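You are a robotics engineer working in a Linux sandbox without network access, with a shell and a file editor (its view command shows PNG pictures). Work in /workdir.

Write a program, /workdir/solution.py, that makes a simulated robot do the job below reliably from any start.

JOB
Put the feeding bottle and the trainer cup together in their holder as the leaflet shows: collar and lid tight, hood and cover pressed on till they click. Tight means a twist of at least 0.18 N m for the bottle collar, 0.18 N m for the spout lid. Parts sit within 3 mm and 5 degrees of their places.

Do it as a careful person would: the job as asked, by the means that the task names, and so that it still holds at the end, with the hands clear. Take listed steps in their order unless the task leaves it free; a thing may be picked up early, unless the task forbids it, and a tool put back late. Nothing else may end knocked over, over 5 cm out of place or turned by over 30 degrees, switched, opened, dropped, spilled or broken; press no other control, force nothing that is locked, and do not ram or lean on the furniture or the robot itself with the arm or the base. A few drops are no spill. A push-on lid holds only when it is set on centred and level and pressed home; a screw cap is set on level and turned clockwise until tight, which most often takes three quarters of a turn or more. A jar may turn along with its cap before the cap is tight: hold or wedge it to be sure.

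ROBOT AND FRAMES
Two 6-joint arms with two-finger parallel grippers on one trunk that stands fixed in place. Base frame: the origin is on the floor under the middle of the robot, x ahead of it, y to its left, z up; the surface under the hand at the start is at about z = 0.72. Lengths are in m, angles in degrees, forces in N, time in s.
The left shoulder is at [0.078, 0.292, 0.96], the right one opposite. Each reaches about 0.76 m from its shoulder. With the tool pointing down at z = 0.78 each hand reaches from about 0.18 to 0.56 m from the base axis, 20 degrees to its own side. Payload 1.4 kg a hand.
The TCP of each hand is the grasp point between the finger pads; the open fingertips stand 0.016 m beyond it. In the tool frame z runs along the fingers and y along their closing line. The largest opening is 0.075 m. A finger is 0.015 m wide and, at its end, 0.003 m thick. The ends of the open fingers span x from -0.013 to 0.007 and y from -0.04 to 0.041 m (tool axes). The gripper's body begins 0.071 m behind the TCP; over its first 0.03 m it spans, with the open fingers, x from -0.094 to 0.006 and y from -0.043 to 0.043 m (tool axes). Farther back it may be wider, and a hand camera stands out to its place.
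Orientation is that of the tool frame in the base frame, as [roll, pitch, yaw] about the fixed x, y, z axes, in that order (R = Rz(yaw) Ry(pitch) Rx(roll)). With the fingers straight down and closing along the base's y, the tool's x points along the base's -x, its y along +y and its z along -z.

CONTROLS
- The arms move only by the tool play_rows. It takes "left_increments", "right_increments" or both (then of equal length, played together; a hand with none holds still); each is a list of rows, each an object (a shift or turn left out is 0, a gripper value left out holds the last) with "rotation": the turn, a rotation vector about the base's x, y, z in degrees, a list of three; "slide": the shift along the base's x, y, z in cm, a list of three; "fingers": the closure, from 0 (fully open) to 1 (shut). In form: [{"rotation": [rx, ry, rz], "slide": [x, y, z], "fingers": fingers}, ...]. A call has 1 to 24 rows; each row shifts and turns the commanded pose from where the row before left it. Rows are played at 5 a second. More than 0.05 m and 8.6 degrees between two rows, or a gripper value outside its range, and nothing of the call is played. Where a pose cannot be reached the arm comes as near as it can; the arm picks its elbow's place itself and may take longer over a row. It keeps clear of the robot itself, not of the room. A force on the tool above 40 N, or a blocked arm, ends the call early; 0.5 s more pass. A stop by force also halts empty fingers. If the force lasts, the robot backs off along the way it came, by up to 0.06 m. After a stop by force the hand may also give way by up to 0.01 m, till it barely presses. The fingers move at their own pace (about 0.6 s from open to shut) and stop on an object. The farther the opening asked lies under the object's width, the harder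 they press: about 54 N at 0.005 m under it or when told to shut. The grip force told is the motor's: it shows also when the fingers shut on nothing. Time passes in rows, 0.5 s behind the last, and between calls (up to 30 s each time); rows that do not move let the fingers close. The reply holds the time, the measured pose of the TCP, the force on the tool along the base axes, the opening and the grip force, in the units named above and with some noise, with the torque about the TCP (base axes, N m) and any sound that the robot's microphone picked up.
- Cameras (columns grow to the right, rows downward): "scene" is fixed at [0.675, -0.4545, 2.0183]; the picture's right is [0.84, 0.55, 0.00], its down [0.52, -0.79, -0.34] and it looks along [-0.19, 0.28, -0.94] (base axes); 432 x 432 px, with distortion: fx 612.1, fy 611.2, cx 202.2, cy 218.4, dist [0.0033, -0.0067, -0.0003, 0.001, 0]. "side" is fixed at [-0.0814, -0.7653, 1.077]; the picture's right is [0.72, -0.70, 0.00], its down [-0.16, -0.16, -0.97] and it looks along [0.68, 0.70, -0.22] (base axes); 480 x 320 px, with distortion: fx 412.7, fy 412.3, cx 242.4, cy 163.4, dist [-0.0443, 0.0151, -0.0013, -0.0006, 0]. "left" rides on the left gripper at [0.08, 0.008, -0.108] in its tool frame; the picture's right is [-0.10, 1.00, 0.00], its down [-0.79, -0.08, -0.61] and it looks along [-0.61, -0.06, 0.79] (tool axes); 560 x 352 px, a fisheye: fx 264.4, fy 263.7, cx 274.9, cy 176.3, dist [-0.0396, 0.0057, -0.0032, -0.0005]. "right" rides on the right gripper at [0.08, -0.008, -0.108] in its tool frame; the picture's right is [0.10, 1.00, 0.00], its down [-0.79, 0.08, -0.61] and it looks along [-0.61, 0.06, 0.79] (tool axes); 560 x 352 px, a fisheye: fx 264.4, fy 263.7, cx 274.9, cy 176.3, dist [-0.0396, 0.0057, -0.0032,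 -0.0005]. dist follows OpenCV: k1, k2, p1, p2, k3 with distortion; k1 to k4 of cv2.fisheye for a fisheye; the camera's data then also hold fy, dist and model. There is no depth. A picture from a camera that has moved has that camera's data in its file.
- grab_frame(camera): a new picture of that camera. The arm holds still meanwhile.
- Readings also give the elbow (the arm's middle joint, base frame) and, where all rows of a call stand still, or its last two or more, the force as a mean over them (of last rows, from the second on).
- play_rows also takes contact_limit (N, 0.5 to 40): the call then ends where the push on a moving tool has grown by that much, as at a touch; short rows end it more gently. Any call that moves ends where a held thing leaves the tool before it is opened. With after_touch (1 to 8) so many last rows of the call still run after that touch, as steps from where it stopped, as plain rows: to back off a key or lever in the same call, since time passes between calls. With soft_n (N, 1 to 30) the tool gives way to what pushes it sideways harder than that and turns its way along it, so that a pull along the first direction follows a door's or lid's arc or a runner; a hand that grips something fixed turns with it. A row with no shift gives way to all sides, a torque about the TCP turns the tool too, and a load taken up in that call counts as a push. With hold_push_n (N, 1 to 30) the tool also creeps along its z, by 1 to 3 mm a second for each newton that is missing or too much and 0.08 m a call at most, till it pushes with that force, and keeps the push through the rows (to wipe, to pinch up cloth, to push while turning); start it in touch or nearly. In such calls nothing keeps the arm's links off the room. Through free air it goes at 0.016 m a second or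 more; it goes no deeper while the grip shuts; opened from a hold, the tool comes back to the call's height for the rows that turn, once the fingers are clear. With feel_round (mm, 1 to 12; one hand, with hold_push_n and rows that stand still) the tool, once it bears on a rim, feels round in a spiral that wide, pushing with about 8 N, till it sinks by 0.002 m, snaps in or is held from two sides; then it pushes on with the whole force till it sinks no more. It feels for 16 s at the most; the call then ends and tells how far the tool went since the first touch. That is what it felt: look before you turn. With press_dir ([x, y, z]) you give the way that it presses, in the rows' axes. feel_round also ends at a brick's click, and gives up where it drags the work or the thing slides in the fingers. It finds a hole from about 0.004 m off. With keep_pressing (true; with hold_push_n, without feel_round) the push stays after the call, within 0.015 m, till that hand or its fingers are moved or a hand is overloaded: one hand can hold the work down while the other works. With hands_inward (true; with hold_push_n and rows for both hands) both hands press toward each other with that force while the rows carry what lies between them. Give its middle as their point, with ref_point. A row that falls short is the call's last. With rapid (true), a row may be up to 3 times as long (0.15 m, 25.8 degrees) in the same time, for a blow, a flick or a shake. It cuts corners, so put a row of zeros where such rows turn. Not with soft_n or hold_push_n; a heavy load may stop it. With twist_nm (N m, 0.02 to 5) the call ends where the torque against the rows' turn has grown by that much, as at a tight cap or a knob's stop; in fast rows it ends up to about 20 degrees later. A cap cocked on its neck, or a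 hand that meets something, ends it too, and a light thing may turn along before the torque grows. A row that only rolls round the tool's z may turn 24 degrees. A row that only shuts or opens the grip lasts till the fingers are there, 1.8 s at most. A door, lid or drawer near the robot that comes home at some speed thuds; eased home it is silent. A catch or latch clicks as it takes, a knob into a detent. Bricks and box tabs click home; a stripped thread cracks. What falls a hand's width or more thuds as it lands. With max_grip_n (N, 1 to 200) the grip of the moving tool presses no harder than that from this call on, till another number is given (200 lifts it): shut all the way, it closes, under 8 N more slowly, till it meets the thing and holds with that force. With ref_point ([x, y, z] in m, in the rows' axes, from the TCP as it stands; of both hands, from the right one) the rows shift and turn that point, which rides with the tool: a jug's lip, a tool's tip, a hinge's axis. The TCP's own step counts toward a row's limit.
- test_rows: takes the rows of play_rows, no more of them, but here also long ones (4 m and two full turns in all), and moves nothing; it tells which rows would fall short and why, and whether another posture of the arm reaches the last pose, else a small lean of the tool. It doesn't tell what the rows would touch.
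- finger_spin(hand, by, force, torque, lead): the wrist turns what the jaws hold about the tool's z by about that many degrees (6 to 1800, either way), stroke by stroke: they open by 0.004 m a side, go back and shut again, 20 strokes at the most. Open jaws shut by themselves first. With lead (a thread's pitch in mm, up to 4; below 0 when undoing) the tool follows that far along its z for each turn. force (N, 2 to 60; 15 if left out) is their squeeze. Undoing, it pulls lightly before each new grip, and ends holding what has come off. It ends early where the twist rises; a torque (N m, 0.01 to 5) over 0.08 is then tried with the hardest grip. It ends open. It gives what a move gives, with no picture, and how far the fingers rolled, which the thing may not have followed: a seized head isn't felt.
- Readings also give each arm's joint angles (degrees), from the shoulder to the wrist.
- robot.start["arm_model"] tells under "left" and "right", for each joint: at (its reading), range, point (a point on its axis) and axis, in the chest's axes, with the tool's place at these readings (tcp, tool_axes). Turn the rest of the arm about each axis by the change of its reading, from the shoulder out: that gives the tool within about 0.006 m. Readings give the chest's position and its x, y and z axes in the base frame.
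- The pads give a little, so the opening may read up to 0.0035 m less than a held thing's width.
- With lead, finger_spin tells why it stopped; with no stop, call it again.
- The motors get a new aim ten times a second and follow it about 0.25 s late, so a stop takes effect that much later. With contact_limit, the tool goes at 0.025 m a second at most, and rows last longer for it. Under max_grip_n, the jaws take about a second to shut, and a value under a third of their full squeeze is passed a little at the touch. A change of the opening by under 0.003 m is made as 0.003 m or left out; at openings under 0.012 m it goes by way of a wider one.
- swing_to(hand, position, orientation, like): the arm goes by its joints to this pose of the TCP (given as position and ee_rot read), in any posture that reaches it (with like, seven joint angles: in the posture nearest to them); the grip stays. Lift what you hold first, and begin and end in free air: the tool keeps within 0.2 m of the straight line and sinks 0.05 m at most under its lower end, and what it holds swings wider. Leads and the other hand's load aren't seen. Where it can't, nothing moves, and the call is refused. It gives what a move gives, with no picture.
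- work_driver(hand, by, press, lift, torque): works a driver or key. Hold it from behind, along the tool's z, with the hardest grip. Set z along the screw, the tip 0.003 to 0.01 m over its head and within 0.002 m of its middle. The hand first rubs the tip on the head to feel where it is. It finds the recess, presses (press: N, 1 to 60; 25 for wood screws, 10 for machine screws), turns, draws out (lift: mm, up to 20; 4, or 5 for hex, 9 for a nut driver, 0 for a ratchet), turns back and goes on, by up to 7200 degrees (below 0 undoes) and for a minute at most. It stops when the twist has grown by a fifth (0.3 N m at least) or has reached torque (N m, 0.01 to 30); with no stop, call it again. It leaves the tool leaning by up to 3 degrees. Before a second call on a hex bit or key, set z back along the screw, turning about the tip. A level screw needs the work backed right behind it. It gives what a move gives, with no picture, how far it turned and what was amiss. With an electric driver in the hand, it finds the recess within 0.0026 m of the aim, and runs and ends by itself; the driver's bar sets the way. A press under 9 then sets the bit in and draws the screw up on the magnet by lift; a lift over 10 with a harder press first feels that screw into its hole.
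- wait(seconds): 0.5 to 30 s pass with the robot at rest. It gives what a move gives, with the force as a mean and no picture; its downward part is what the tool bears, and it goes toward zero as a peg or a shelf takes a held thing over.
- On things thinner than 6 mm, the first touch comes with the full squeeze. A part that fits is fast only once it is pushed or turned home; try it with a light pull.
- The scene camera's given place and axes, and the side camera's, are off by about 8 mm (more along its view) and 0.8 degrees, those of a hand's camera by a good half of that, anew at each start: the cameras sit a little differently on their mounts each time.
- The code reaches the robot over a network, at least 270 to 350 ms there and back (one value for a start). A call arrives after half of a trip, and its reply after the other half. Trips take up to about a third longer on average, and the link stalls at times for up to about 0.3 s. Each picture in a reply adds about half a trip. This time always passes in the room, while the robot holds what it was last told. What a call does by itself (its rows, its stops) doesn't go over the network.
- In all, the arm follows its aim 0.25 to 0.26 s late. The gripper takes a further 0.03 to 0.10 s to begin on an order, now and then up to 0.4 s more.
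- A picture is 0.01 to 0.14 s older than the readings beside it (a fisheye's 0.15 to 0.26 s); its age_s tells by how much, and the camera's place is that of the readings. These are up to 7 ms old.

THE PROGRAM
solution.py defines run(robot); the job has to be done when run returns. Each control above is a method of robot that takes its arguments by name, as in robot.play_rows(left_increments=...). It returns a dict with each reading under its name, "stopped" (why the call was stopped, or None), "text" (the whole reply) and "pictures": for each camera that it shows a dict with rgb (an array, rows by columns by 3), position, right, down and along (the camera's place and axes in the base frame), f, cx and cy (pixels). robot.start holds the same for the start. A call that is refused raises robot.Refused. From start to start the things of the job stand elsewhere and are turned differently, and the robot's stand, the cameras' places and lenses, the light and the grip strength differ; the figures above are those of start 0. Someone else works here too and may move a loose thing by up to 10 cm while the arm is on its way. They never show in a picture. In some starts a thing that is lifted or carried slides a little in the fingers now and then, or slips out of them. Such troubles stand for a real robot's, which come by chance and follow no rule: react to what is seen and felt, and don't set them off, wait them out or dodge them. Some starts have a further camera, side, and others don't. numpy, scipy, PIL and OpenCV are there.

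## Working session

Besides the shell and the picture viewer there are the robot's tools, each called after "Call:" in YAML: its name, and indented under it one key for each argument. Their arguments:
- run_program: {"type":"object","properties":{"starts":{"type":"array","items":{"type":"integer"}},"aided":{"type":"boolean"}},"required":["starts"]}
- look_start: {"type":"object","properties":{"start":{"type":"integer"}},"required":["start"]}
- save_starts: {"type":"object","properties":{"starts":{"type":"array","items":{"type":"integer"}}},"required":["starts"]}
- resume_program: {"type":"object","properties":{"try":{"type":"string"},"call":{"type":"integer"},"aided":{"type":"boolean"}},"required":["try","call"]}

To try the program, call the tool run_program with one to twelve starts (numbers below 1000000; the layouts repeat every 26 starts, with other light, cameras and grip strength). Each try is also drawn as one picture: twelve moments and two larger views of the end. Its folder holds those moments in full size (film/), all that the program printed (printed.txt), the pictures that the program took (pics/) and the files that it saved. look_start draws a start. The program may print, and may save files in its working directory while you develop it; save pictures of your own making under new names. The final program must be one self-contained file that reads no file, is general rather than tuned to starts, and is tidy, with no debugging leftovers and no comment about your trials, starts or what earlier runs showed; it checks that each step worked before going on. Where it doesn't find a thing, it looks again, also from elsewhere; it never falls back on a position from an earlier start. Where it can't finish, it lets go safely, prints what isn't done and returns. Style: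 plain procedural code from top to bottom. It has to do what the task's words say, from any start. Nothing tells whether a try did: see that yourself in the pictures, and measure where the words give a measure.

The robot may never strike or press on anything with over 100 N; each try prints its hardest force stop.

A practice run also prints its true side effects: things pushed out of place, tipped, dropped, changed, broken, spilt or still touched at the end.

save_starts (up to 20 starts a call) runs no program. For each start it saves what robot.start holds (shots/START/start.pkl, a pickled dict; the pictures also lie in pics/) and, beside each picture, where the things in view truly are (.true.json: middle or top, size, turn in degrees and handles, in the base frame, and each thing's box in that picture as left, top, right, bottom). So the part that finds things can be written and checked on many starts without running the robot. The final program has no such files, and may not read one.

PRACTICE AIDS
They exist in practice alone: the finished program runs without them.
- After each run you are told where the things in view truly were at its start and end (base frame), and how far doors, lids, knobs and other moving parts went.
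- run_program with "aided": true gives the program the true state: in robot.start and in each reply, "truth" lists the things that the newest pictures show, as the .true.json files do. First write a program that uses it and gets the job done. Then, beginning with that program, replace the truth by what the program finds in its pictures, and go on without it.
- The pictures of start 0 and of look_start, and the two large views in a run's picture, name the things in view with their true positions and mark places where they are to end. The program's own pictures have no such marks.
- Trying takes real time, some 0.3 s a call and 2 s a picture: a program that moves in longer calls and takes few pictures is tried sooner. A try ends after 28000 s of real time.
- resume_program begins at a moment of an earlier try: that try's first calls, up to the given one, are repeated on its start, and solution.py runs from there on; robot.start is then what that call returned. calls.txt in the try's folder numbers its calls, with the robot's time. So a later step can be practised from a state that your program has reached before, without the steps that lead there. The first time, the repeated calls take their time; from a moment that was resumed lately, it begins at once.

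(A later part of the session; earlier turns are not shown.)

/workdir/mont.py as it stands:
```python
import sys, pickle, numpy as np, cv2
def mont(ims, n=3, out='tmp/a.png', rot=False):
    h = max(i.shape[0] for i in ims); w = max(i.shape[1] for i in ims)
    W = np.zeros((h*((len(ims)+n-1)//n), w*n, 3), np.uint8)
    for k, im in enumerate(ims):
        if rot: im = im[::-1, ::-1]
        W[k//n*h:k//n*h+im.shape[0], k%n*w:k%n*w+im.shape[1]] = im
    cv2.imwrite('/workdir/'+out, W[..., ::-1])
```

```bash
cd /workdir; cat src/c_edges.py src/d_belief.py
```

```text
# ---------------------------------------------------------------- edges in pictures

def prepare(pic):
    """Adds copies of the picture with its colour cast and exposure taken out: one for colours, one for edges."""
    rgb = pic["rgb"].astype(np.float32)
    sample = rgb[::4, ::4].reshape(-1, 3)
    sample = sample[sample.mean(1) > 25]
    cast_colour = np.median(sample / sample.mean(1, keepdims=True), axis=0)
    pic["colours"] = (rgb / cast_colour * 0.88 / np.percentile(sample.mean(1), 85)).astype(np.float32)
    pic["image"] = pic["colours"] ** 1.7
    return pic


def placed_solids(things):
    """(thing's name, solid, solid's pose) for all solids of things given as {name: (solids, pose)}."""
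    return [(name, solid, T @ solid["frame"]) for name, (solids, T) in things.items() for solid in solids]


def cast(solids, eye, rays):
    """Distance along each ray to each solid."""
    return np.stack([ray_hits(solid, apply(inverse(T), eye), rays @ inverse(T)[:3, :3].T) for _, solid, T in solids], 1)


def expected_edges(pic, camera, things, wanted):
    """The edges of the wanted things that the camera should see, with the colours on both sides."""
    solids, eye = placed_solids(things), camera[:3, 3]
    parts = [np.zeros((0, 12))]
    for index, (name, solid, T) in enumerate(solids):
        if name in wanted and solid["outlined"]:
            spacing = 0.006 if name == "tray" else 3.0 * np.linalg.norm(T[:3, 3] - eye) / pic["f"]
            rows = outline(solid, apply(inverse(T), eye), spacing)
            parts.append(np.c_[apply(T, rows[:, :3]), rows[:, 3:6] @ T[:3, :3].T, rows[:, 6:9] @ T[:3, :3].T, rows[:, 9:], np.full(len(rows), index)])
    rows = np.vstack(parts)
    rows = rows[in_picture(pic, project(pic, apply(inverse(camera), rows[:, :3])))]
    points, crease, own = rows[:, :3], rows[:, 9] > 0, rows[:, 11].astype(int)
    sight, distance = unit(points - eye), np.linalg.norm(points - eye, axis=1)
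    across = unit(np.cross(sight, rows[:, 3:6]))
    across *= np.where((across * rows[:, 6:9]).sum(1) < 0, -1, 1)[:, None]
    colours = np.array([solid["colour"] for _, solid, _ in solids] + [BACKDROP])
    seen, sides = np.ones(len(rows), bool), []
    for offset in (-1.5, 0.0, 2.5):
        hits = cast(solids, eye, unit(sight + offset / pic["f"] * across))
        if offset:
            sides.append(np.where(np.isfinite(hits.min(1)), hits.argmin(1), -1))
            hits[np.arange(len(rows)), own] = np.inf
        seen &= hits.min(1) > distance - (0.006 if offset else 0.002)
    seen &= (colours[own] != DARK).any(1) | (colours[sides[1]] != DARK).any(1)
    contrast = colours[own] - colours[sides[1]]
    contrast[crease | (sides[1] < 0) & (np.ptp(colours[own], axis=1) < 0.1) & (colours[own, 0] > 0.5)] = 0
    return dict(points=points[seen], across=across[seen], contrast=contrast[seen], colour=colours[own][seen], tag=rows[seen, 10], own=own[seen],
                behind=sides[1][seen], crease=crease[seen], name=np.array([name for name, _, _ in solids])[own][seen], tangent=rows[seen, 3:6])


def edge_geometry(pic, camera, edges):
    """Pixel and picture normal of each edge point, and how its pixel moves along that normal with the point."""
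    X = apply(inverse(camera), edges["points"])
    uv = project(pic, X)
    slope = np.stack([(project(pic, X + 1e-5 * axis) - uv) / 1e-5 for axis in camera[:3, :3]], 2)
    along = unit(np.einsum("nij,nj->ni", slope, edges["tangent"]))
    normal = np.c_[-along[:, 1], along[:, 0]]
    normal *= np.where(np.einsum("ni,nij,nj->n", normal, slope, edges["across"]) < 0, -1, 1)[:, None]
    return uv, normal, np.einsum("ni,nij->nj", normal, slope)


def find_edges(pic, uv, normal, contrast, reach):
    """For each expected edge the offset (pixels along its normal) of the best match in the picture, and its strength."""
    most = np.ceil(np.max(reach)) + 2.5
    s = np.arange(-most, most + 0.1, 0.5)
    line = uv[:, None] + s[:, None] * normal[:, None]
    side = np.c_[-normal[:, 1], normal[:, 0]][:, None]
    profile = sum(pixels_at(pic["image"], line + k * side) for k in (-1, 0, 1)) / 3
    fall = -2 * gaussian_filter1d(profile, 1.4, axis=1, order=1, mode="nearest")
    known = np.linalg.norm(contrast, axis=1) > 0.12
    wanted = contrast - 0.6 * contrast.mean(1, keepdims=True)
    score = np.where(known[:, None], np.einsum("nsc,nc->ns", fall, unit(wanted)), abs(fall.sum(2)) / np.sqrt(3))
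    peak = np.zeros_like(score, bool)
    peak[:, 1:-1] = (score[:, 1:-1] > score[:, :-2]) & (score[:, 1:-1] >= score[:, 2:])
    reach = np.broadcast_to(reach, len(uv))[:, None]
    rank = np.where(peak & (abs(s) <= reach + 0.5) & in_picture(pic, line, 1), score * np.exp(-0.7 * (s / reach) ** 2), 0)
    best = np.clip(rank.argmax(1), 1, len(s) - 2)
    a, b, c = (score[np.arange(len(uv)), best + k] for k in (-1, 0, 1))
    strength = b / np.sqrt(profile[np.arange(len(uv)), best].mean(1) + 0.05)
    return s[best] + 0.25 * np.clip((c - a) / (2 * b - a - c + 1e-9), -1, 1), np.where(rank.max(1, initial=0) > 0, strength, 0)


def likeness(colours, colour):
    """How much each pixel looks like a thing of this colour, from 0 to 1."""
    light = colours.mean(-1)
    chroma = (colours - light[..., None]) / (light[..., None] + 0.08)
    saturation = np.linalg.norm(chroma, axis=-1)
    own = (np.array(colour) - np.mean(colour)) / (np.mean(colour) + 0.08)
    if np.ptp(colour) < 0.1:
        return np.clip((0.25 - saturation) / 0.1, 0, 1) * np.clip((light - 0.35) / 0.15, 0, 1)
    hue = np.clip((chroma @ unit(own) / (saturation + 1e-6) - 0.88) / 0.08, 0, 1)
    return (hue * np.clip(saturation / np.linalg.norm(own) * 3 - 0.75, 0, 1)).astype(np.float32)


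def colour_steps(pic, uv, normal, colours):
    """Where the thing's own colour ends at the expected edge, though its brightness may not change."""
    steps = np.zeros(len(uv), bool)
    for colour in np.unique(colours[np.ptp(colours, axis=1) > 0.1], axis=0):
        rows = (colours == colour).all(1)
        inside, outside = (likeness(pixels_at(pic["colours"], uv[rows] + side * normal[rows]), colour) for side in (-2.5, 2.5))
        steps[rows] = inside - outside > 0.5
    return steps


# ---------------------------------------------------------------- the arms' kinematics

JOINTS = [0, 1, 3, 4, 5, 6]
DOWN = np.diag([-1.0, 1.0, -1.0])
LEVER = np.array([1, 1, 1, 0.2, 0.2, 0.2])      # weighs a turn against a shift
ARMS = {}


def read_arm(start, hand):
    model, axes, chest = start["arm_model"][hand], np.array(start["chest axes"]).T, np.array(start["chest position"])
    u, _, v = np.linalg.svd(axes @ np.array(model["tool_axes"]).T)
    directions = unit(np.array(model["axis"])[JOINTS] @ axes.T)
    ARMS[hand] = dict(at=np.radians(model["at"])[JOINTS], range=np.radians(model["range"])[JOINTS], axes=directions,
                      skews=np.cross(np.eye(3), directions[:, None]), points=np.array(model["point"])[JOINTS] @ axes.T + chest,
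                      tool=pose(axes @ model["tcp"] + chest, u @ v))


def forward(hand, angles):
    """The tool's pose, its Jacobian and the joints' places."""
    arm, T, points, axes = ARMS[hand], np.eye(4), [], []
    for point, axis, K, a in zip(arm["points"], arm["axes"], arm["skews"], angles - arm["at"]):
        points.append(T[:3, :3] @ point + T[:3, 3])
        axes.append(T[:3, :3] @ axis)
        R = np.eye(3) + np.sin(a) * K + (1 - np.cos(a)) * K @ K
        T = T @ pose(point - R @ point, R)
    T, points, axes = T @ arm["tool"], np.array(points), np.array(axes)
    return T, np.vstack([np.cross(axes, T[:3, 3] - points).T, axes.T]), points


def joints_near(hand, target, angles, margin=0, rounds=3):
    """Joint angles, this many degrees inside their limits, that bring the tool as near to the target as they can."""
    low, high = ARMS[hand]["range"].T + np.radians([[margin], [-margin]])
    low[2] = max(low[2], np.radians(15 + 2 * margin))
    for _ in range(rounds):
        T, J, _ = forward(hand, angles)
        miss, J = LEVER * step_between(T, target), LEVER[:, None] * J
        if np.linalg.norm(miss) < 2e-5:
            break
        change = np.linalg.solve(J.T @ J + 2e-5 * np.eye(6), J.T @ miss)
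        angles = np.clip(angles + change * min(1, 0.6 / abs(change).max()), low, high)
    return angles


# ---------------------------------------------------------------- what the program believes
# One Kalman filter holds each thing's pose, each camera's mount, and how far each hand truly is from its reading:
# the arm's "bend" (joint offsets, sag, a shift of the stand) and its "slack", which changes as it moves.

NOW = {}        # the robot and its latest readings
MEAN = {}       # poses (of a held thing and of a hand's camera: in the tool's frame) and the arms' error vectors
SLOT = {}       # where each entry of MEAN stands in the covariance
CARRIER = {}    # the hand that a part or a camera moves with
KNOWN = set()   # the things whose place is known
COV = np.zeros((160, 160))
SLACK = np.r_[[0.0008] * 3, np.radians([0.2] * 3)]


def spread(level, upward, lean, yaw):
    """Standard deviations of a pose from mm and degrees."""
    return np.r_[np.array([level, level, upward]) / 1000, np.radians([lean, lean, yaw])]


def believe(name, value, sigmas):
    if name not in SLOT:
        first = max((s.stop for s in SLOT.values()), default=0)
        SLOT[name] = slice(first, first + len(sigmas))
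    MEAN[name] = value
    COV[SLOT[name], :] = COV[:, SLOT[name]] = 0
    doubt(name, sigmas)


def doubt(name, sigmas):
    COV[SLOT[name], SLOT[name]] += np.diag(np.square(sigmas))


def shift_belief(origin, change):
    for name, value in origin.items():
        MEAN[name] = nudged(value, change[SLOT[name]]) if value.ndim == 2 else value + change[SLOT[name]]


def bend_slope(hand, angles):
    """How the tool's true pose departs from its reading with each of the arm's errors."""
    _, J, points = forward(hand, angles)
    masses = np.array([(points[1] + points[2]) / 2, (points[2] + points[3]) / 2, points[3], points[4], points[5]])
    weight_torque = [J[3:, j] @ np.cross(np.array([14, 10, 4, 4, 7])[j - 1:] @ (masses[j - 1:] - points[j]), -UP) for j in (1, 2, 3)]
    return np.c_[J, J[:, 1:4] * weight_torque, np.eye(6)]


def note(reply):
    """Takes in new readings."""
    NOW["reply"] = reply
    for hand in HANDS:
        read = pose(reply[hand + "_position"], Rotation.from_euler("xyz", reply[hand + "_ee_rot"], degrees=True).as_matrix())
        angles = joints_near(hand, read, np.radians(reply[hand + "_joint angles"])[JOINTS])
        if hand in NOW:
            moved = step_between(NOW[hand]["read"], read)
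            keep = np.exp(-np.linalg.norm(moved[:3]) / 0.06 - np.linalg.norm(moved[3:]) / 0.5)
            slack = SLOT[hand + " slack"]
            MEAN[hand + " slack"] = keep * MEAN[hand + " slack"]
            COV[slack, :] *= keep
            COV[:, slack] *= keep
            doubt(hand + " slack", SLACK * np.sqrt(1 - keep ** 2))
        state = NOW.setdefault(hand, dict(lead=np.zeros(6), strain=np.zeros(6)))
        state.update(read=read, angles=angles, bend=bend_slope(hand, angles), opening=reply[hand + "_opening"])
    return reply


def pose_of(name):
    """Where a thing, a camera or a hand's tool truly is."""
    if name in HANDS:
        return nudged(NOW[name]["read"], NOW[name]["bend"] @ MEAN[name + " bend"] + MEAN[name + " slack"])
    return pose_of(CARRIER[name]) @ MEAN[name] if name in CARRIER else MEAN[name]


def pose_slope(name):
    """How that pose changes with the filter's state (6 rows)."""
    slope, frame = np.zeros((6, len(COV))), np.eye(4)
    if name in HANDS:
        slope[:, SLOT[name + " bend"]], slope[:, SLOT[name + " slack"]] = NOW[name]["bend"], np.eye(6)
        return slope
    if name in CARRIER:
        slope, frame = pose_slope(CARRIER[name]), pose_of(CARRIER[name])
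        slope[:3] += np.cross(slope[3:].T, frame[:3, :3] @ MEAN[name][:3, 3]).T
    slope[:, SLOT[name]] = np.kron(np.eye(2), frame[:3, :3])
    return slope


def attach(name, carrier, sigmas):
    """From now on the part moves with this hand or thing (None: with nothing)."""
    T, slope, frame = pose_of(name), pose_slope(name), pose_of(carrier) if carrier else np.eye(4)
    CARRIER.pop(name, None)
    MEAN[name] = inverse(frame) @ T
    if carrier:
        CARRIER[name] = carrier
        carried = pose_slope(name)
        carried[:, SLOT[name]] = 0
        slope -= carried
    change = np.eye(len(COV))
    change[SLOT[name]] = np.kron(np.eye(2), frame[:3, :3].T) @ slope
    COV[:] = change @ COV @ change.T
    doubt(name, sigmas)


def start_belief(robot):
    for table in (NOW, MEAN, SLOT, CARRIER, KNOWN):
        table.clear()
    start = robot.start
    NOW["robot"] = robot
    for hand in HANDS:
        read_arm(start, hand)
        believe(hand + " bend", np.zeros(15), np.r_[np.radians([0.7, 1.5, 1.5, 2.5, 2.5, 2.5, 0.15, 0.2, 0.7]), spread(3, 3, 0.4, 0.4)])
        believe(hand + " slack", np.zeros(6), SLACK)
    note(start)
    for hand in HANDS:
        CARRIER[hand + " camera"] = hand
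        believe(hand + " camera", inverse(NOW[hand]["read"]) @ camera_pose(start["pictures"][hand]), spread(4, 4, 0.35, 0.35))
    believe("scene camera", camera_pose(start["pictures"]["scene"]), spread(8, 12, 0.7, 0.7))
    for name in SHAPES:
        believe(name, np.eye(4), np.zeros(6))


def scene_things():
    things = {name: (SHAPES[name], pose_of(name)) for name in SHAPES if name in KNOWN}
    if "teat" in things and CARRIER.get("teat") in HANDS:
        closing = MEAN["teat"][1, :3]
        squash = np.clip(1 - (NOW[CARRIER["teat"]]["opening"] + 0.0003) / 0.027, 0, 0.4)
        things["teat"] = (SHAPES["teat"], pose_of("teat") @ pose(rotation=np.eye(3) - squash * np.outer(closing, closing)))
    for hand in HANDS:
        things[hand] = (gripper_solids(NOW[hand]["opening"]), pose_of(hand))
    return things


def take_picture(camera):
    return prepare(dict(NOW["robot"].grab_frame(camera=camera)["pictures"][camera], name=camera))


def match(pic, wanted, first=0.0, widest=22):
    """Moves the belief till the wanted things' outlines lie on the picture's edges.
    Returns the information gained, and for each thing the share of its edge points that were found and their number."""
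    origin, camera, change = dict(MEAN), pic["name"] + " camera", np.zeros(len(COV)) + first
    shift_belief(origin, change)
    reach, information, shares = {}, np.zeros_like(COV), {}
    for _ in range(9):
        eye = pose_of(camera)
        edges = expected_edges(pic, eye, scene_things(), wanted)
        if len(edges["points"]) < 10:
            break
        uv, normal, slope = edge_geometry(pic, eye, edges)
        J = -np.c_[slope, np.cross(edges["points"] - eye[:3, 3], slope)] @ pose_slope(camera)
        groups = {name: edges["name"] == name for name in wanted if (edges["name"] == name).any()}
        width, weight = np.zeros(len(uv)), np.zeros(len(uv))
        for name, rows in groups.items():
            J[rows] += np.c_[slope[rows], np.cross(edges["points"][rows] - pose_of(name)[:3, 3], slope[rows])] @ pose_slope(name)
            unsure = np.sqrt(((J[rows] @ COV) * J[rows]).sum(1).max())
            reach[name] = max(2, 0.6 * reach[name]) if name in reach else np.clip(2.5 * unsure + 1.5, 3.3, widest)
            width[rows], weight[rows] = reach[name], 1 / max(2, rows.sum() / 25)
        offset, strength = find_edges(pic, uv, normal, edges["contrast"], width)
        sure = np.where(np.linalg.norm(edges["contrast"], axis=1) > 0.12, 1, 0.35)
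        weight *= sure * np.clip((strength - 0.015) / 0.05, 0, 1) / (width / 5) ** 2
        offset, left = offset + J @ change, offset
        for scale in (0.8, 0.4, 0.25):
            robust = weight / (1 + (left / (scale * width)) ** 2)
            information = J.T @ (robust[:, None] * J)
            change = COV @ np.linalg.solve(np.eye(len(COV)) + information @ COV, J.T @ (robust * offset))
            left = offset - J @ change
        shift_belief(origin, change)
        found = (abs(left) < 0.9) & (strength > 0.03) | colour_steps(pic, uv, normal, edges["colour"])
        shares = {name: (np.average(found[rows], weights=sure[rows]), rows.sum()) for name, rows in groups.items()}
        if width.max() <= 2:
            break
    return information, shares


def fit(pic, first=0.0, widest=22):
    """Updates the belief from a picture. Returns the things that it confirms and those that it contradicts."""
    origin = dict(MEAN)
    wanted = [name for name in SHAPES if name in KNOWN] + [hand for hand in HANDS if hand == pic["name"]]
    missed = set()
    for _ in range(3):
        information, shares = match(pic, wanted, first, widest)
        poor = {name for name, (share, _) in shares.items() if share < 0.4}
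        missed |= {name for name in poor if shares[name][1] >= 30}
        if not poor:
            COV[:] = COV @ np.linalg.inv(np.eye(len(COV)) + information @ COV)
            COV[:] = (COV + COV.T) / 2
            return {name for name, (share, count) in shares.items() if share > 0.5 and count >= 20}, missed
        MEAN.update(origin)
        wanted = [name for name in wanted if name not in poor]
    return set(), missed


def look(camera):
    for name in KNOWN:
        doubt(name, spread(0.8, 0.8, 1, 1) if CARRIER.get(name) in HANDS else spread(0.15 if name in PARTS else 0.02, 0.02, 0.01, 0.01))
    return fit(take_picture(camera))


# ---------------------------------------------------------------- finding things

def register(pic):
    """A rough search for tray and holder in a picture. Returns the change of the state that puts them there, and its score."""
    rim = np.array([(s * 0.11, y, 0, s, 0, 0) for s in (-1, 1) for y in np.linspace(-0.27, 0.27, 14)]
                   + [(x, s * 0.28, 0, 0, s, 0) for s in (-1, 1) for x in np.linspace(-0.1, 0.1, 8)])
    plate = np.array([(s * 0.037, y, 0.004, s, 0, 0) for s in (-1, 1) for y in np.linspace(-0.08, 0.08, 7)]
                     + [(x, s * 0.09, 0.004, 0, s, 0) for s in (-1, 1) for x in (-0.025, 0, 0.025)]) + np.r_[HOLDER_ON_TRAY, 0, 0, 0]
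    borders = np.r_[rim, plate * [1, 1, 1, -1, -1, -1]]
    points = np.r_[borders[:, :3] + 0.012 * borders[:, 3:], borders[:, :3] - 0.012 * borders[:, 3:], [np.add(HOLDER_ON_TRAY, (0, -0.052, 0.01))]]
    features = cv2.GaussianBlur(np.dstack([np.minimum(pic["colours"].min(2), 0.8), likeness(pic["colours"], GREEN)]), (0, 0), 2.5)
    camera, tray = pose_of(pic["name"] + " camera"), pose_of("tray")
    seen_from, tray_slope = pose_slope(pic["name"] + " camera"), pose_slope("tray")
    slope = tray_slope - seen_from
    slope[:3] -= np.cross(seen_from[3:].T, tray[:3, 3] - camera[:3, 3]).T
    prior = slope @ COV @ slope.T + 1e-12 * np.eye(6)
    random = np.random.default_rng(0)
    steps = random.multivariate_normal(np.zeros(6), 1.5 * prior, 12000)
    for keep in (60, 40, 30, 20, 1):
        placed = np.einsum("sij,nj->sni", turn(steps[:, 3:]) @ tray[:3, :3], points) + tray[:3, 3] + steps[:, None, :3]
        uv = project(pic, apply(inverse(camera), placed))
        values = pixels_at(features, uv) * in_picture(pic, uv)[..., None]
        n = len(borders)
        both = in_picture(pic, uv[:, :n]) & in_picture(pic, uv[:, n:-1])
        contrast = np.clip((values[:, :n, 0] - values[:, n:-1, 0]) / 0.3, -0.5, 1) * both
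        score = 0.5 * contrast[:, :len(rim)].mean(1) + 0.35 * contrast[:, len(rim):].mean(1) + 0.15 * values[:, -1, 1]
        best = steps[np.argsort(-score)[:keep]]
        jitter = random.multivariate_normal(np.zeros(6), prior, 2000) * random.uniform(0.02, 0.35, (2000, 1))
        steps = np.r_[best, best[random.integers(keep, size=2000)] + jitter]
    return COV @ slope.T @ np.linalg.solve(prior, best[0]), score.max()


def rest_height(name, xy):
    """The height of a part's origin where it stands at these places."""
    local = apply(inverse(pose_of("tray")), np.c_[xy, np.zeros(len(xy))])[:, :2]
    ground = np.where((abs(local) < (0.11, 0.28)).all(1), TRAY_TOP, TABLE)
    if name == "ring":
        return np.where(np.linalg.norm(local - RING_POST[:2], axis=1) < 0.012, TRAY_TOP + RING_ON_POST, ground + RING_ON_HANDLES)
    return ground


def likely_places(pic, name, count=4):
    """Places on a grid round the tray where an upright part's outline and colour suit the picture best."""
    camera, solid = pose_of(pic["name"] + " camera"), SHAPES[name][0]
    xs, ys = np.arange(-0.25, 0.13, 0.004), np.arange(-0.42, 0.42, 0.004)
    places = apply(pose_of("tray"), np.stack(np.meshgrid(xs, ys, [0], indexing="ij"), -1).reshape(-1, 3))
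    places[:, 2] = rest_height(name, places[:, :2])
    to_eye = camera[:3, 3] - places
    distance, score = np.hypot(to_eye[:, 0], to_eye[:, 1]), np.zeros(len(places))
    neutral = np.ptp(solid["colour"]) < 0.1
    features = np.dstack([likeness(pic["colours"], solid["colour"]), pic["colours"].mean(2)])
    visible = in_picture(pic, project(pic, apply(inverse(camera), places + 0.02 * UP)))
    for band in np.unique(np.round(distance[visible] / 0.05)):
        cells = np.flatnonzero(visible & (np.round(distance / 0.05) == band))
        eye = np.array([distance[cells].mean(), 0, to_eye[cells, 2].mean()])
        rows = outline(solid, eye, 0.004)
        across = unit(np.cross(rows[:, :3] - eye, rows[:, 3:6]))
        across *= np.sign((across * rows[:, 6:9]).sum(1))[:, None] * (0.0015 if name == "ring" else 0.0028)
        rim = ~np.isfinite(ray_hits(solid, eye, unit(rows[:, :3] + across - eye)))
        chosen = np.flatnonzero(rim)[np.linspace(0, rim.sum() - 1, 30).astype(int)]
        points = np.r_[rows[chosen, :3] - across[chosen], rows[chosen, :3] + across[chosen]]
        bearings = turn(np.arctan2(to_eye[cells, 1], to_eye[cells, 0])[:, None] * UP)
        uv = project(pic, apply(inverse(camera), points @ bearings.transpose(0, 2, 1) + places[cells, None]))
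        inside, outside = np.split(pixels_at(features, uv), 2, axis=1)
        drop = inside - outside
        evidence = inside[..., 0] * np.clip(abs(drop[..., 1]) / 0.12, 0, 1) if neutral else drop[..., 0]
        score[cells] = (evidence * in_picture(pic, uv[:, :30])).mean(1)
    peaks = np.flatnonzero((score == maximum_filter(score.reshape(len(xs), -1), 7).ravel()) & (score > 0.25))
    return places[peaks[np.argsort(-score[peaks])[:count]]]


def handle_yaw(pic, place):
    """The direction in which the ring's handles show."""
    yaws = np.arange(-90, 90, 3)
    points = [(s * x / 1000, 0, z / 1000) for x, z in [(31, 3)] + HANDLE for s in (-1, 1)]
    uv = project(pic, apply(inverse(pose_of(pic["name"] + " camera")), np.array([apply(pose(place, yaw_turn(a)), points) for a in yaws])))
    return yaws[gaussian_filter1d(pixels_at(likeness(pic["colours"], ORANGE), uv).mean(1), 1, mode="wrap").argmax()]


def search(pic, name):
    """Looks for a part anywhere in a picture whose camera is placed. True if it is found."""
    KNOWN.discard(name)
    CARRIER.pop(name, None)
    sigmas = spread(3, 2, 3, 4) if name == "ring" else spread(3, 1, 0.5, 0)
    trials = []
    for place in likely_places(pic, name):
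        if any(np.linalg.norm(pose_of(other)[:2, 3] - place[:2]) < 0.035 for other in KNOWN & set(PARTS) if other not in CARRIER):
            continue
        if (abs(apply(inverse(pose_of("holder")), place)[:2]) < (0.045, 0.1)).all():
            continue
        believe(name, pose(place, yaw_turn(handle_yaw(pic, place) if name == "ring" else 0)), sigmas)
        origin = dict(MEAN)
        KNOWN.add(name)
        share, count = match(pic, [name])[1].get(name, (0, 0))
        KNOWN.discard(name)
        trials.append((share * min(1, count / 30), MEAN[name]))
        MEAN.update(origin)
    share, found = max(trials, key=lambda trial: trial[0], default=(0, None))
    if share > 0.55:
        believe(name, found, sigmas)
        KNOWN.add(name)
    return name in KNOWN


def find_tray(pic):
    """Places the camera of this picture by the tray and its holder. True if they are found."""
    if "tray" not in KNOWN:
        believe("tray", pose((0.48, 0, TRAY_TOP)), spread(90, 0, 0, 15))
    origin, before, known = dict(MEAN), COV.copy(), set(KNOWN)
    first, score = register(pic)
    if "tray" not in KNOWN:
        shift_belief(origin, first)
        believe("tray", MEAN["tray"], spread(20, 0, 0, 3))
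        believe("holder", MEAN["tray"] @ pose(HOLDER_ON_TRAY), spread(20, 0, 0, 3))
        KNOWN.update(("tray", "holder"))
        first = 0.0
    if score > 0.35 and {"tray", "holder"} <= fit(pic, first, 12)[0]:
        return True
    MEAN.update(origin)
    COV[:] = before
    KNOWN.intersection_update(known)
    return False
```

```bash
cd /workdir; cat src/e_motion.py src/f_job.py
```

```text
# ---------------------------------------------------------------- moving the hands

FULL_OPENING = 0.075
FINGERTIP = np.array([0.002, 0.0, 0.016])
DEAD_BAND = np.radians([0.22, 0.92, 0.58, 0.48, 0.42, 0.42])      # how far a joint's command leads before the joint moves
STIFFNESS = np.array([80.0, 80.0, 80.0, 10.0, 10.0, 10.0])       # N m for each radian
SIDE = dict(left=1, right=-1)
OTHER = dict(left="right", right="left")


class Trouble(Exception):
    """A step did not work."""


def play(hand, steps, opening=None, **options):
    """Plays rows, each given as a shift and a rotation vector."""
    rows = [dict(slide=(100 * step[:3]).tolist(), rotation=np.degrees(step[3:]).tolist()) for step in steps]
    if opening is not None:
        rows[0]["fingers"] = float(np.clip(1 - opening / FULL_OPENING, 0, 1))
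    return note(NOW["robot"].play_rows(**{hand + "_increments": rows}, **options))


def reading_for(hand, T, angles):
    """What the tool reads when it is truly at T, in about this posture."""
    return nudged(T, -bend_slope(hand, angles) @ MEAN[hand + " bend"] - MEAN[hand + " slack"])


def follow(hand, path, push=None, **options):
    """Leads the tool through true poses, a row each. Each joint's command runs ahead by what its friction takes,
    and by what its softness takes for the push (a force for each row, or for all)."""
    state, steps = NOW[hand], []
    angles, lead, strain = state["angles"], state["lead"], state["strain"]
    command = nudged(state["read"], step_between(forward(hand, angles)[0], forward(hand, angles + lead + strain)[0]))
    for T, force in zip(path, np.broadcast_to(np.zeros(3) if push is None else push, (len(path), 3))):
        reading = reading_for(hand, T, joints_near(hand, reading_for(hand, T, angles), angles))
        goal = joints_near(hand, reading, angles)
        tool, J, _ = forward(hand, goal)
        angles, lead, strain = goal, np.clip(lead + 4 * (goal - angles), -DEAD_BAND, DEAD_BAND), force @ J[:3] / STIFFNESS
        ahead = nudged(reading, step_between(tool, forward(hand, angles + lead + strain)[0]))
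        steps.append(step_between(command, ahead))
        command = ahead
    reply = play(hand, steps, **options)
    state.update(lead=np.clip(lead + 0.5 * (angles - state["angles"]), -1.3 * DEAD_BAND, 1.3 * DEAD_BAND), strain=strain)
    return reply


def distance(A, B):
    return np.linalg.norm(LEVER * step_between(A, B))


def glide(hand, target, pace=0.025, **options):
    """One straight move to a true pose of the tool."""
    here = pose_of(hand)
    step = step_between(here, target)
    count = int(max(np.linalg.norm(step[:3]) / pace, np.linalg.norm(step[3:]) / np.radians(5))) + 1
    for shares in np.array_split(np.arange(1, count + 1) / count, (count + 23) // 24):
        reply = follow(hand, [nudged(here, share * step) for share in shares], **options)
        if reply["stopped"]:
            break
    return reply


def settle(hand, target, tolerance=0.001, tries=5, pace=0.01):
    """Moves and corrects till the tool is at the target."""
    for _ in range(tries):
        miss = step_between(pose_of(hand), target)
        if np.linalg.norm(miss[:3] * (1, 1, 0.6)) < tolerance and np.linalg.norm(miss[3:]) < 20 * tolerance:
            return True
        if glide(hand, target, pace)["stopped"]:
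            break
    return False


def set_fingers(hand, opening, force=200):
    return play(hand, np.zeros((3, 6)), opening, max_grip_n=force)


def tool_pose(tip, yaw, tilt):
    """The tool with its fingertips at a point, tilted away from the robot's side and turned about the vertical."""
    R = yaw_turn(yaw) @ turn(np.radians([0, -tilt, 0])) @ DOWN
    return pose(tip - R @ FINGERTIP, R)


def tool_yaw(T):
    return np.degrees(np.arctan2(-T[0, 1], T[1, 1]))


def bearing_from(hand, point):
    return np.degrees(np.arctan2(*(point - ARMS[hand]["points"][0])[1::-1]))


def reachable(hand, T, margin=7):
    """Whether the arm can take its tool to this true pose."""
    angles = np.radians([10, 35, 85, 35, 90, 0])
    reading = reading_for(hand, T, joints_near(hand, T, angles, margin, 6))
    return distance(forward(hand, joints_near(hand, reading, angles, margin, 12))[0], reading) < 5e-4


def carried_by(carrier):
    return [name for name in PARTS if name in KNOWN and CARRIER.get(name) == carrier]


def with_load(name):
    """The thing and all that moves with it."""
    return [name] + [part for load in carried_by(name) for part in with_load(load)]


def obstacles(hand, ignored=()):
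    """Points on all that the hand must keep clear of: things, the table, the leaflet's stand and the other hand."""
    names = KNOWN - set(ignored) - set(with_load(hand)) - {"tray"}
    points = [apply(pose_of(name), SURFACE[name]) for name in sorted(names)]
    points.append(apply(pose_of(OTHER[hand]), surface_points(gripper_solids(NOW[OTHER[hand]]["opening"]) + WRIST)))
    if "tray" in KNOWN:
        points.append(apply(pose_of("tray"), np.r_[surface_points(SHAPES["tray"][1:3]), LEAFLET]))
    return np.vstack(points)


def hand_solids(hand, opening=None):
    """The convex solids of a hand and of what it holds."""
    solids = gripper_solids(NOW[hand]["opening"] if opening is None else opening) + WRIST
    return solids + [block(1000 * apply(MEAN[name], SURFACE[name]), DARK) for name in carried_by(hand)]


def clearance(solids, T, points, floor=TRAY_TOP):
    """About the least distance between the solids, placed at T, and the points or the floor."""
    local = apply(inverse(T), points[np.linalg.norm(points - T[:3, 3], axis=1) < 0.3])
    gaps = [apply(T, solid["corners"])[:, 2].min() - floor for solid in solids]
    for solid in solids:
        near = local[((local > solid["corners"].min(0) - 0.04) & (local < solid["corners"].max(0) + 0.04)).all(1)]
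        gaps.append((near @ solid["planes"][:, :3].T + solid["planes"][:, 3]).max(1).min(initial=0.04))
    return min(gaps)


def travel(hand, target, opening=None):
    """Up, across at the lowest height that clears everything, and down to the target."""
    here, solids, points = pose_of(hand), hand_solids(hand), obstacles(hand)
    for height in np.arange(min(here[2, 3], target[2, 3]), 1.02, 0.012):
        first, last = raised(here, max(0, height - here[2, 3])), raised(target, max(0, height - target[2, 3]))
        step = step_between(first, last)
        shares = np.linspace(0, 1, int(np.linalg.norm(step * [1, 1, 1, 0.15, 0.15, 0.15]) / 0.015) + 2)
        if all(clearance(solids, nudged(first, share * step), points) > 0.018 for share in shares):
            break
    for waypoint, nearness in ((first, 0.004), (last, 0.008), (target, 0.004)):
        for _ in range(3):
            miss = step_between(pose_of(hand), waypoint)
            if np.linalg.norm(miss[:3]) < nearness and np.linalg.norm(miss[3:]) < 0.05:
                break
            if glide(hand, waypoint, opening=opening if waypoint is not first else None)["stopped"]:
                raise Trouble(f"the {hand} hand was stopped on its way")


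def park(hand):
    travel(hand, tool_pose(np.array([0.29, 0.42 * SIDE[hand], 0.96]), 0, 10), FULL_OPENING)


# ---------------------------------------------------------------- the job

# For each part: what it goes on and where, the height of the fingertips on it, its width there, the grip force,
# and how far above its seat it is clear of what it goes on.
STEPS = dict(
    bottle=dict(base="holder", seat=(0, 0.052, 0.005), tips=0.082, width=0.052, force=25, entry=0.019),
    vent=dict(base="bottle", seat=(0, 0, 0.0495), tips=0.0835, width=0.017, force=20, entry=0.079),
    teat=dict(base="vent", seat=(0, 0, 0.0806), tips=0.0055, width=0.027, force=4, entry=0.010),
    collar=dict(base="bottle", seat=(0, 0, 0.121), tips=0.005, width=0.049, force=25, entry=0.050),
    hood=dict(base="collar", seat=(0, 0, 0.0184), tips=0.005, width=0.0476, force=15, entry=0.036),
    cup=dict(base="holder", seat=(0, -0.052, 0.005), tips=0.048, width=0.056, force=25, entry=0.019),
    ring=dict(base="cup", seat=(0, 0, 0.069), tips=-0.003, width=0.0566, force=20, entry=0.066),
    lid=dict(base="cup", seat=(0, 0, 0.078), tips=0.007, width=0.056, force=25, entry=0.012),
    cover=dict(base="lid", seat=(0, 0, 0.0222), tips=0.005, width=0.0546, force=15, entry=0.027),
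)
SEARCH_ORDER = ["cup", "ring", "lid", "cover", "vent", "hood", "teat", "bottle", "collar"]


def view_from(hand, x, y, yaw=0):
    """Takes the hand to a place over the tray from which its camera sees much of it."""
    tip = apply(pose_of("tray"), (x, y, 0.2))
    travel(hand, tool_pose(tip, yaw_of(pose_of("tray")) + yaw, 15), FULL_OPENING)


def survey():
    """Finds tray, holder and parts, and with them how far each hand is from its readings."""
    for hand in HANDS:
        park(hand)
    if not find_tray(take_picture("scene")):
        raise Trouble("the tray is not to be seen")
    for hand in HANDS:
        for x, y, yaw in ((-0.09, 0.11, 0), (-0.06, 0.17, -25)):
            view_from(hand, x, y * SIDE[hand], yaw * SIDE[hand])
            pic = take_picture(hand)
            if find_tray(pic):
                fit(pic)
                for name in SEARCH_ORDER:
                    if name not in KNOWN and search(pic, name) and pose_of(name)[1, 3] * SIDE[hand] < pose_of("tray")[1, 3] * SIDE[hand] - 0.06:
                        KNOWN.discard(name)
                fit(pic)
        park(hand)


def upright_at(T, yaw):
    return pose(T[:3, 3], yaw_turn(yaw))


def seat_of(name, yaw):
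    """The pose in which the part is to end."""
    base = pose_of(STEPS[name]["base"])
    return pose(apply(base, STEPS[name]["seat"]), yaw_turn(yaw))


def grasp_at(name, T, yaw, tilt):
    return tool_pose(apply(T, (0, 0, STEPS[name]["tips"])), yaw, tilt)


def opening_for(name):
    return min(FULL_OPENING, STEPS[name]["width"] + 0.02)


def grasp_costs(name, hand, T, tilt, yaws, lift, points):
    """For each of the yaws that can be reached, also after the lift, how awkward or cramped it is."""
    costs, solids = {}, hand_solids(hand, opening_for(name))
    for yaw in yaws:
        grasp = grasp_at(name, T, yaw, tilt)
        if reachable(hand, grasp) and reachable(hand, raised(grasp, lift)):
            room = clearance(solids, grasp, points, -1)
            if room > 0.002 and clearance(solids[6:], grasp, points) > 0.008:
                costs[yaw] = abs(wrapped(yaw - bearing_from(hand, T[:3, 3]))) / 40 + 150 * max(0, 0.02 - room)
    return costs


def plan_grasp(name):
    """Chooses hand, tilt, the tool's yaw at the part and its yaw at the seat."""
    part, seat, options = pose_of(name), seat_of(name, 0), []
    top = seat[2, 3] + STEPS[name]["entry"] + 0.03
    for hand in HANDS:
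        here = obstacles(hand, [name])
        there = obstacles(hand, with_load(STEPS[name]["base"]) + [name] if name in ("vent", "teat", "collar", "hood", "cover") else [name])
        yaws = np.round(bearing_from(hand, part[:3, 3]) / 15) * 15 + np.arange(-75, 76, 15)
        for tilt in (22, 30, 38, 46):
            picks = grasp_costs(name, hand, part, tilt, yaws, max(0.05, top - part[2, 3]), here)
            turns = np.arange(-120, 121, 15.0)
            if name == "ring":
                picks = {yaw: cost for yaw, cost in picks.items() if abs(wrapped(yaw + 90 - yaw_of(part), 180)) > 38}
                turns = wrapped(yaw_of(pose_of("holder")) + 90 - yaw_of(part), 180) + np.array([-180, 0, 180])
            ends = {yaw + change for yaw in picks for change in turns}
            ends = [yaw for yaw in ends if abs(yaw - bearing_from(hand, seat[:3, 3])) < 80]
            places = grasp_costs(name, hand, seat, tilt, ends, top - seat[2, 3], there)
            options += [(picks[yaw] + places[yaw + change] + (tilt - 22) / 10, hand, tilt, yaw, change)
                        for yaw in picks for change in turns if yaw + change in places]
    if not options:
        raise Trouble(f"no hand can take the {name} to its place")
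    return min(options)[1:]


def height_of(name):
    return SURFACE[name][:, 2].max()


def pick(name, hand, tilt, yaw):
    step = STEPS[name]
    above = height_of(name) - step["tips"] + 0.02
    travel(hand, raised(grasp_at(name, pose_of(name), yaw, tilt), above), opening_for(name))
    set_fingers(hand, opening_for(name))
    for height in (0.006, 0):
        if name not in look(hand)[0]:
            raise Trouble(f"the {name} is not where it was")
        if height:
            settle(hand, raised(grasp_at(name, pose_of(name), yaw, tilt), above), 0.002)
        settle(hand, raised(grasp_at(name, pose_of(name), yaw, tilt), height), 0.001 + height / 4)
    look(hand)
    set_fingers(hand, 0, step["force"])
    attach(name, hand, spread(1.5, 1.5, 1, 1))
    look(hand)
    glide(hand, raised(pose_of(hand), 0.045 if name == "vent" else 0.02), 0.008)
    look(hand)


def holding_pose(name, part):
    return part @ inverse(MEAN[name])


def set_down(name, hand, yaw):
    step = STEPS[name]
    travel(hand, holding_pose(name, raised(seat_of(name, yaw), step["entry"] + 0.012)))
    for height in [step["entry"] + 0.004] * 2 + [0.02] * (step["entry"] > 0.03) + [0.005]:
        look(hand)
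        settle(hand, holding_pose(name, raised(seat_of(name, yaw), height)), 0.0008, pace=0.006)
    look(hand)
    glide(hand, holding_pose(name, raised(seat_of(name, yaw), -0.002)), 0.002)
    look(hand)


def release(name, hand):
    set_fingers(hand, opening_for(name))
    attach(name, STEPS[name]["base"], spread(1.5, 2.5, 2, 1))
    doubt(STEPS[name]["base"], spread(0.7, 0.2, 1, 0))
    look(hand)
    glide(hand, raised(pose_of(hand), 0.03), 0.01)
    look(hand)


def do_step(name):
    hand, tilt, yaw, change = plan_grasp(name)
    print(name, hand, tilt, yaw, change)
    park(OTHER[hand])
    final_yaw = yaw_of(pose_of(name)) + change
    pick(name, hand, tilt, yaw)
    set_down(name, hand, final_yaw)
    if name not in ("collar", "lid"):
        release(name, hand)
    return hand


def run(robot):
    start_belief(robot)
    survey()
    for name in PARTS:
        do_step(name)
```

```bash
cd /workdir; cat build.py dev.py devlib.py show.py s1.py trace.txt; ls runs; ls runs/011_start26 | head -20
```

```text
"""build.py            -> final solution
   build.py dev [script.py] [run n] -> dev build; with run n: state after call n of that run"""
import sys, glob, pickle, base64
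src = ''.join(open(f).read() for f in sorted(glob.glob('/workdir/src/[a-z]_*.py')))
a = sys.argv[1:]
if a:
    a = a[1:]; script = ''
    if a and a[0].endswith('.py'): script = open(a[0]).read(); a = a[1:]
    state, n = None, 0
    if a:
        n = int(a[1]); state = base64.b64encode(pickle.load(open(f'/workdir/runs/{a[0]}/log.pkl', 'rb'))['states'][n]).decode()
    src += f"\nSTATE = {state!r}\nSTATE_N = {n}\nTRACE = {open('/workdir/trace.txt').read().split()}\n" + open('/workdir/dev.py').read() + '\n' + script
open('/workdir/solution.py', 'w').write(src)


# ================================================================ dev only
import pickle, zlib, base64, traceback, time
np.set_printoptions(suppress=True, linewidth=200, precision=1)
TN = dict(bottle='feeding bottle', vent='vent tube', teat='bottle teat', collar='bottle collar', hood='bottle hood', cup='trainer cup',
          ring='handle ring', lid='spout lid', cover='spout cover', holder='twin holder')
DEV = dict(n=0, truth={}, looks=[], calls=[], states={}, focus=None, verbose=True)
CENTRE = dict(bottle=.064, vent=.045, teat=.021, collar=.012, hood=.0225, cup=.045, ring=-.0205, lid=.0245, cover=.0175, holder=.011)


def dev_state(small=False):
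    now = {k: v for k, v in NOW.items() if k not in ('robot',)}
    now['reply'] = {k: v for k, v in NOW['reply'].items() if k not in ('pictures', 'arm_model')}
    return zlib.compress(pickle.dumps(dict(NOW=now, MEAN=MEAN, SLOT=SLOT, CARRIER=CARRIER, KNOWN=KNOWN, COV=COV, ARMS=ARMS, truth=DEV['truth'])), 1)


def dev_restore(blob):
    d = pickle.loads(zlib.decompress(blob))
    for k in ('NOW', 'MEAN', 'SLOT', 'CARRIER', 'KNOWN', 'ARMS'):
        globals()[k].clear(); globals()[k].update(d[k])
    COV[:] = d['COV']; DEV['truth'] = d['truth']


class Spy:
    def __init__(s, robot):
        s.robot, s.start, s.Refused = robot, robot.start, robot.Refused

    def __getattr__(s, name):
        def call(**k):
            if 'reply' in NOW:
                DEV['states'][DEV['n']] = dev_state()
            r = getattr(s.robot, name)(**k)
            DEV['n'] += 1
            DEV['calls'].append(dict(n=DEV['n'], name=name, args=k, reply={a: b for a, b in r.items() if a != 'pictures'}))
            for t in r.get('truth') or []:
                DEV['truth'][t['name']] = dict(t, n=DEV['n'])
            if name == 'grab_frame':
                p = r['pictures'][k['camera']]
                DEV['looks'].append(dict(n=DEV['n'], cam=k['camera'], pic={a: b for a, b in p.items() if a != 'rgb'},
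                                         png=cv2.imencode('.png', p['rgb'])[1], truth=r.get('truth')))
            elif name != 'test_rows':
                h = 'left' if 'left_increments' in k or k.get('hand') == 'left' else 'right'
                rows = k.get(h + '_increments', [])
                sl = np.sum([q.get('slide', [0, 0, 0]) for q in rows], 0) * 10 if rows else 0
                ro = np.sum([q.get('rotation', [0, 0, 0]) for q in rows], 0) if rows else 0
                extra = {a: b for a, b in r.items() if not a.startswith(('stopped', 'left_', 'right_', 'chest', 'left joints', 'right joints')) and a not in ('text', 'pictures', 'truth', 'time_s', 'stopped')}
                opts = {a: b for a, b in k.items() if 'increments' not in a}
                moved = (np.array(r[h + '_position']) - NOW[h]['read'][:3, 3]) * 1000
                if DEV['verbose'] or r['stopped'] or extra:
                    print(f"  #{DEV['n']} t{r['time_s']:.0f} {h[0]} {len(rows)}x cmd{sl} rot{ro} mv{moved} F{np.array(r[h + '_wrist_force'])} Tz{r[h + '_torque'][2]:.2f} op{r[h + '_opening'] * 1000:.1f} g{r[h + '_grasp_force']:.0f}",
                          opts or '', r['stopped'] or '', extra or '')
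            return r
        return call


def true_pose_text(name):
    t = DEV['truth'].get(TN.get(name))
    if not t or 'twin holder' not in DEV['truth']:
        return ''
    h = DEV['truth']['twin holder']
    rel = np.array(t['centre']) - h['centre'] + [0, 0, .011]
    mine = apply(pose_of(name), (0, 0, CENTRE[name])) - pose_of('holder')[:3, 3]
    return f"{name}{'' if t['n'] == DEV['n'] else '(old)'} true{(rel - [0, 0, CENTRE[name]]) * 1000} yaw{t.get('yaw')} tilt{t.get('tilt')} err{(mine - rel) * 1000} lean{lean_of(pose_of(name)):.1f}"


_fit = fit
def fit(pic, *a, **k):
    good, bad = _fit(pic, *a, **k)
    f = DEV['focus']
    names = [f, STEPS[f]['base']] if f else []
    if DEV['verbose'] or bad:
        print(f" #{DEV['n']} fit {pic['name']} unconfirmed:{[n for n in names if n not in good]} bad:{sorted(bad)}")
        for n in names:
            if n in KNOWN and n != 'holder':
                print('      ', true_pose_text(n), 'on', CARRIER.get(n))
    return good, bad


def traced(fn):
    def inner(*a, **k):
        if a and isinstance(a[0], str) and a[0] in PARTS:
            DEV['focus'] = a[0]
        print(f"== #{DEV['n']} {fn.__name__}", *[x for x in a if not isinstance(x, (np.ndarray, dict))])
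        return fn(*a, **k)
    return inner


for _n in TRACE:
    if _n in globals():
        globals()[_n] = traced(globals()[_n])

_run = run
def run(robot):
    spy = Spy(robot)
    for t in robot.start.get('truth') or []:
        DEV['truth'][t['name']] = dict(t, n=0)
    try:
        if STATE:
            dev_restore(base64.b64decode(STATE)); DEV['n'] = STATE_N
            NOW['robot'] = spy
            if 'left_position' in robot.start:
                note(robot.start)
            script()
        elif 'script' in globals():
            start_belief(spy); script()
        else:
            _run(spy)
    except Exception:
        traceback.print_exc(file=__import__('sys').stdout)
    DEV['states'][DEV['n']] = dev_state()
    pickle.dump(dict(calls=DEV['calls'], start={a: b for a, b in robot.start.items() if a != 'pictures'}, looks=DEV['looks'], states=DEV['states']), open('log.pkl', 'wb'))
import glob, pickle, zlib, sys, re, json, time
for f in sorted(glob.glob('/workdir/src/[a-z]_*.py')): exec(compile(open(f).read(), f, 'exec'))
STATE=None; TRACE=[]
exec(open('/workdir/dev.py').read())
np.set_printoptions(suppress=True, linewidth=220, precision=2)
from mont import mont
def load_run(run):
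    return pickle.load(open(glob.glob(f'/workdir/runs/{run}*/log.pkl')[0], 'rb'))
def pic_at(L, n):
    e = next(e for e in L['looks'] if e['n'] == n)
    return prepare(dict(e['pic'], rgb=cv2.imdecode(e['png'], 1), name=e['cam']))
def overlay(pic, k=2):
    im = cv2.resize(pic['rgb'], None, fx=k, fy=k, interpolation=cv2.INTER_CUBIC)
    cam = pose_of(pic['name']+' camera'); th = scene_things()
    e = expected_edges(pic, cam, th, [n for n in th if n not in HANDS or n == pic['name']])
    if len(e['points']):
        uv, n, g = edge_geometry(pic, cam, e)
        for p, c in zip(uv, e['contrast']):
            q = (p+.5)*k-.5
            cv2.circle(im, (int(q[0]*16), int(q[1]*16)), 14, (255,0,0) if np.linalg.norm(c) > .12 else (255,255,0), -1, cv2.LINE_AA, 4)
    return im
def crop(im, pic, name, k, half=70):
    uv = (project(pic, apply(inverse(pose_of(pic['name']+' camera')), apply(pose_of(name), (0,0,CENTRE.get(name,0)))))*k).astype(int)
    im = np.pad(im, ((half*k,)*2, (half*k,)*2, (0,0)))
    uv = np.clip(uv, 0, np.array(im.shape[1::-1])-2*half*k)
    return im[uv[1]:uv[1]+2*half*k, uv[0]:uv[0]+2*half*k]
# show.py run name half k n1 n2 ... : crops with the belief after each look
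from devlib import *
L = load_run(sys.argv[1]); name = sys.argv[2]; half, k = int(sys.argv[3]), int(sys.argv[4]); ims = []
for n in map(int, sys.argv[5:]):
    dev_restore(L['states'][abs(n)]); pic = pic_at(L, abs(n))
    im = overlay(pic, k) if n > 0 else cv2.resize(pic['rgb'], None, fx=k, fy=k, interpolation=cv2.INTER_CUBIC)
    im = crop(im, pic, name, k, half) if half else im
    im = np.ascontiguousarray(im[::-1, ::-1] if pic['name'] != 'scene' else im)
    cv2.putText(im, str(n), (5, 18), 0, .6, (255,255,255), 2); ims.append(im)
mont(ims, max(1, 1700//ims[0].shape[1]))
def script():
    DEV['verbose'] = False
    survey()
    DEV['verbose'] = True
    for n in ('bottle','vent','teat','collar'): do_step(n)
survey do_step pick set_down release
003_start0
004_start4
005_start11
006_start26
007_start15
007_start7
007_start9
008_start0
009_start0
009_start7
010_start0
011_start26
calls.txt
film
film.png
log.pkl
pics
printed.txt
solution.py
```

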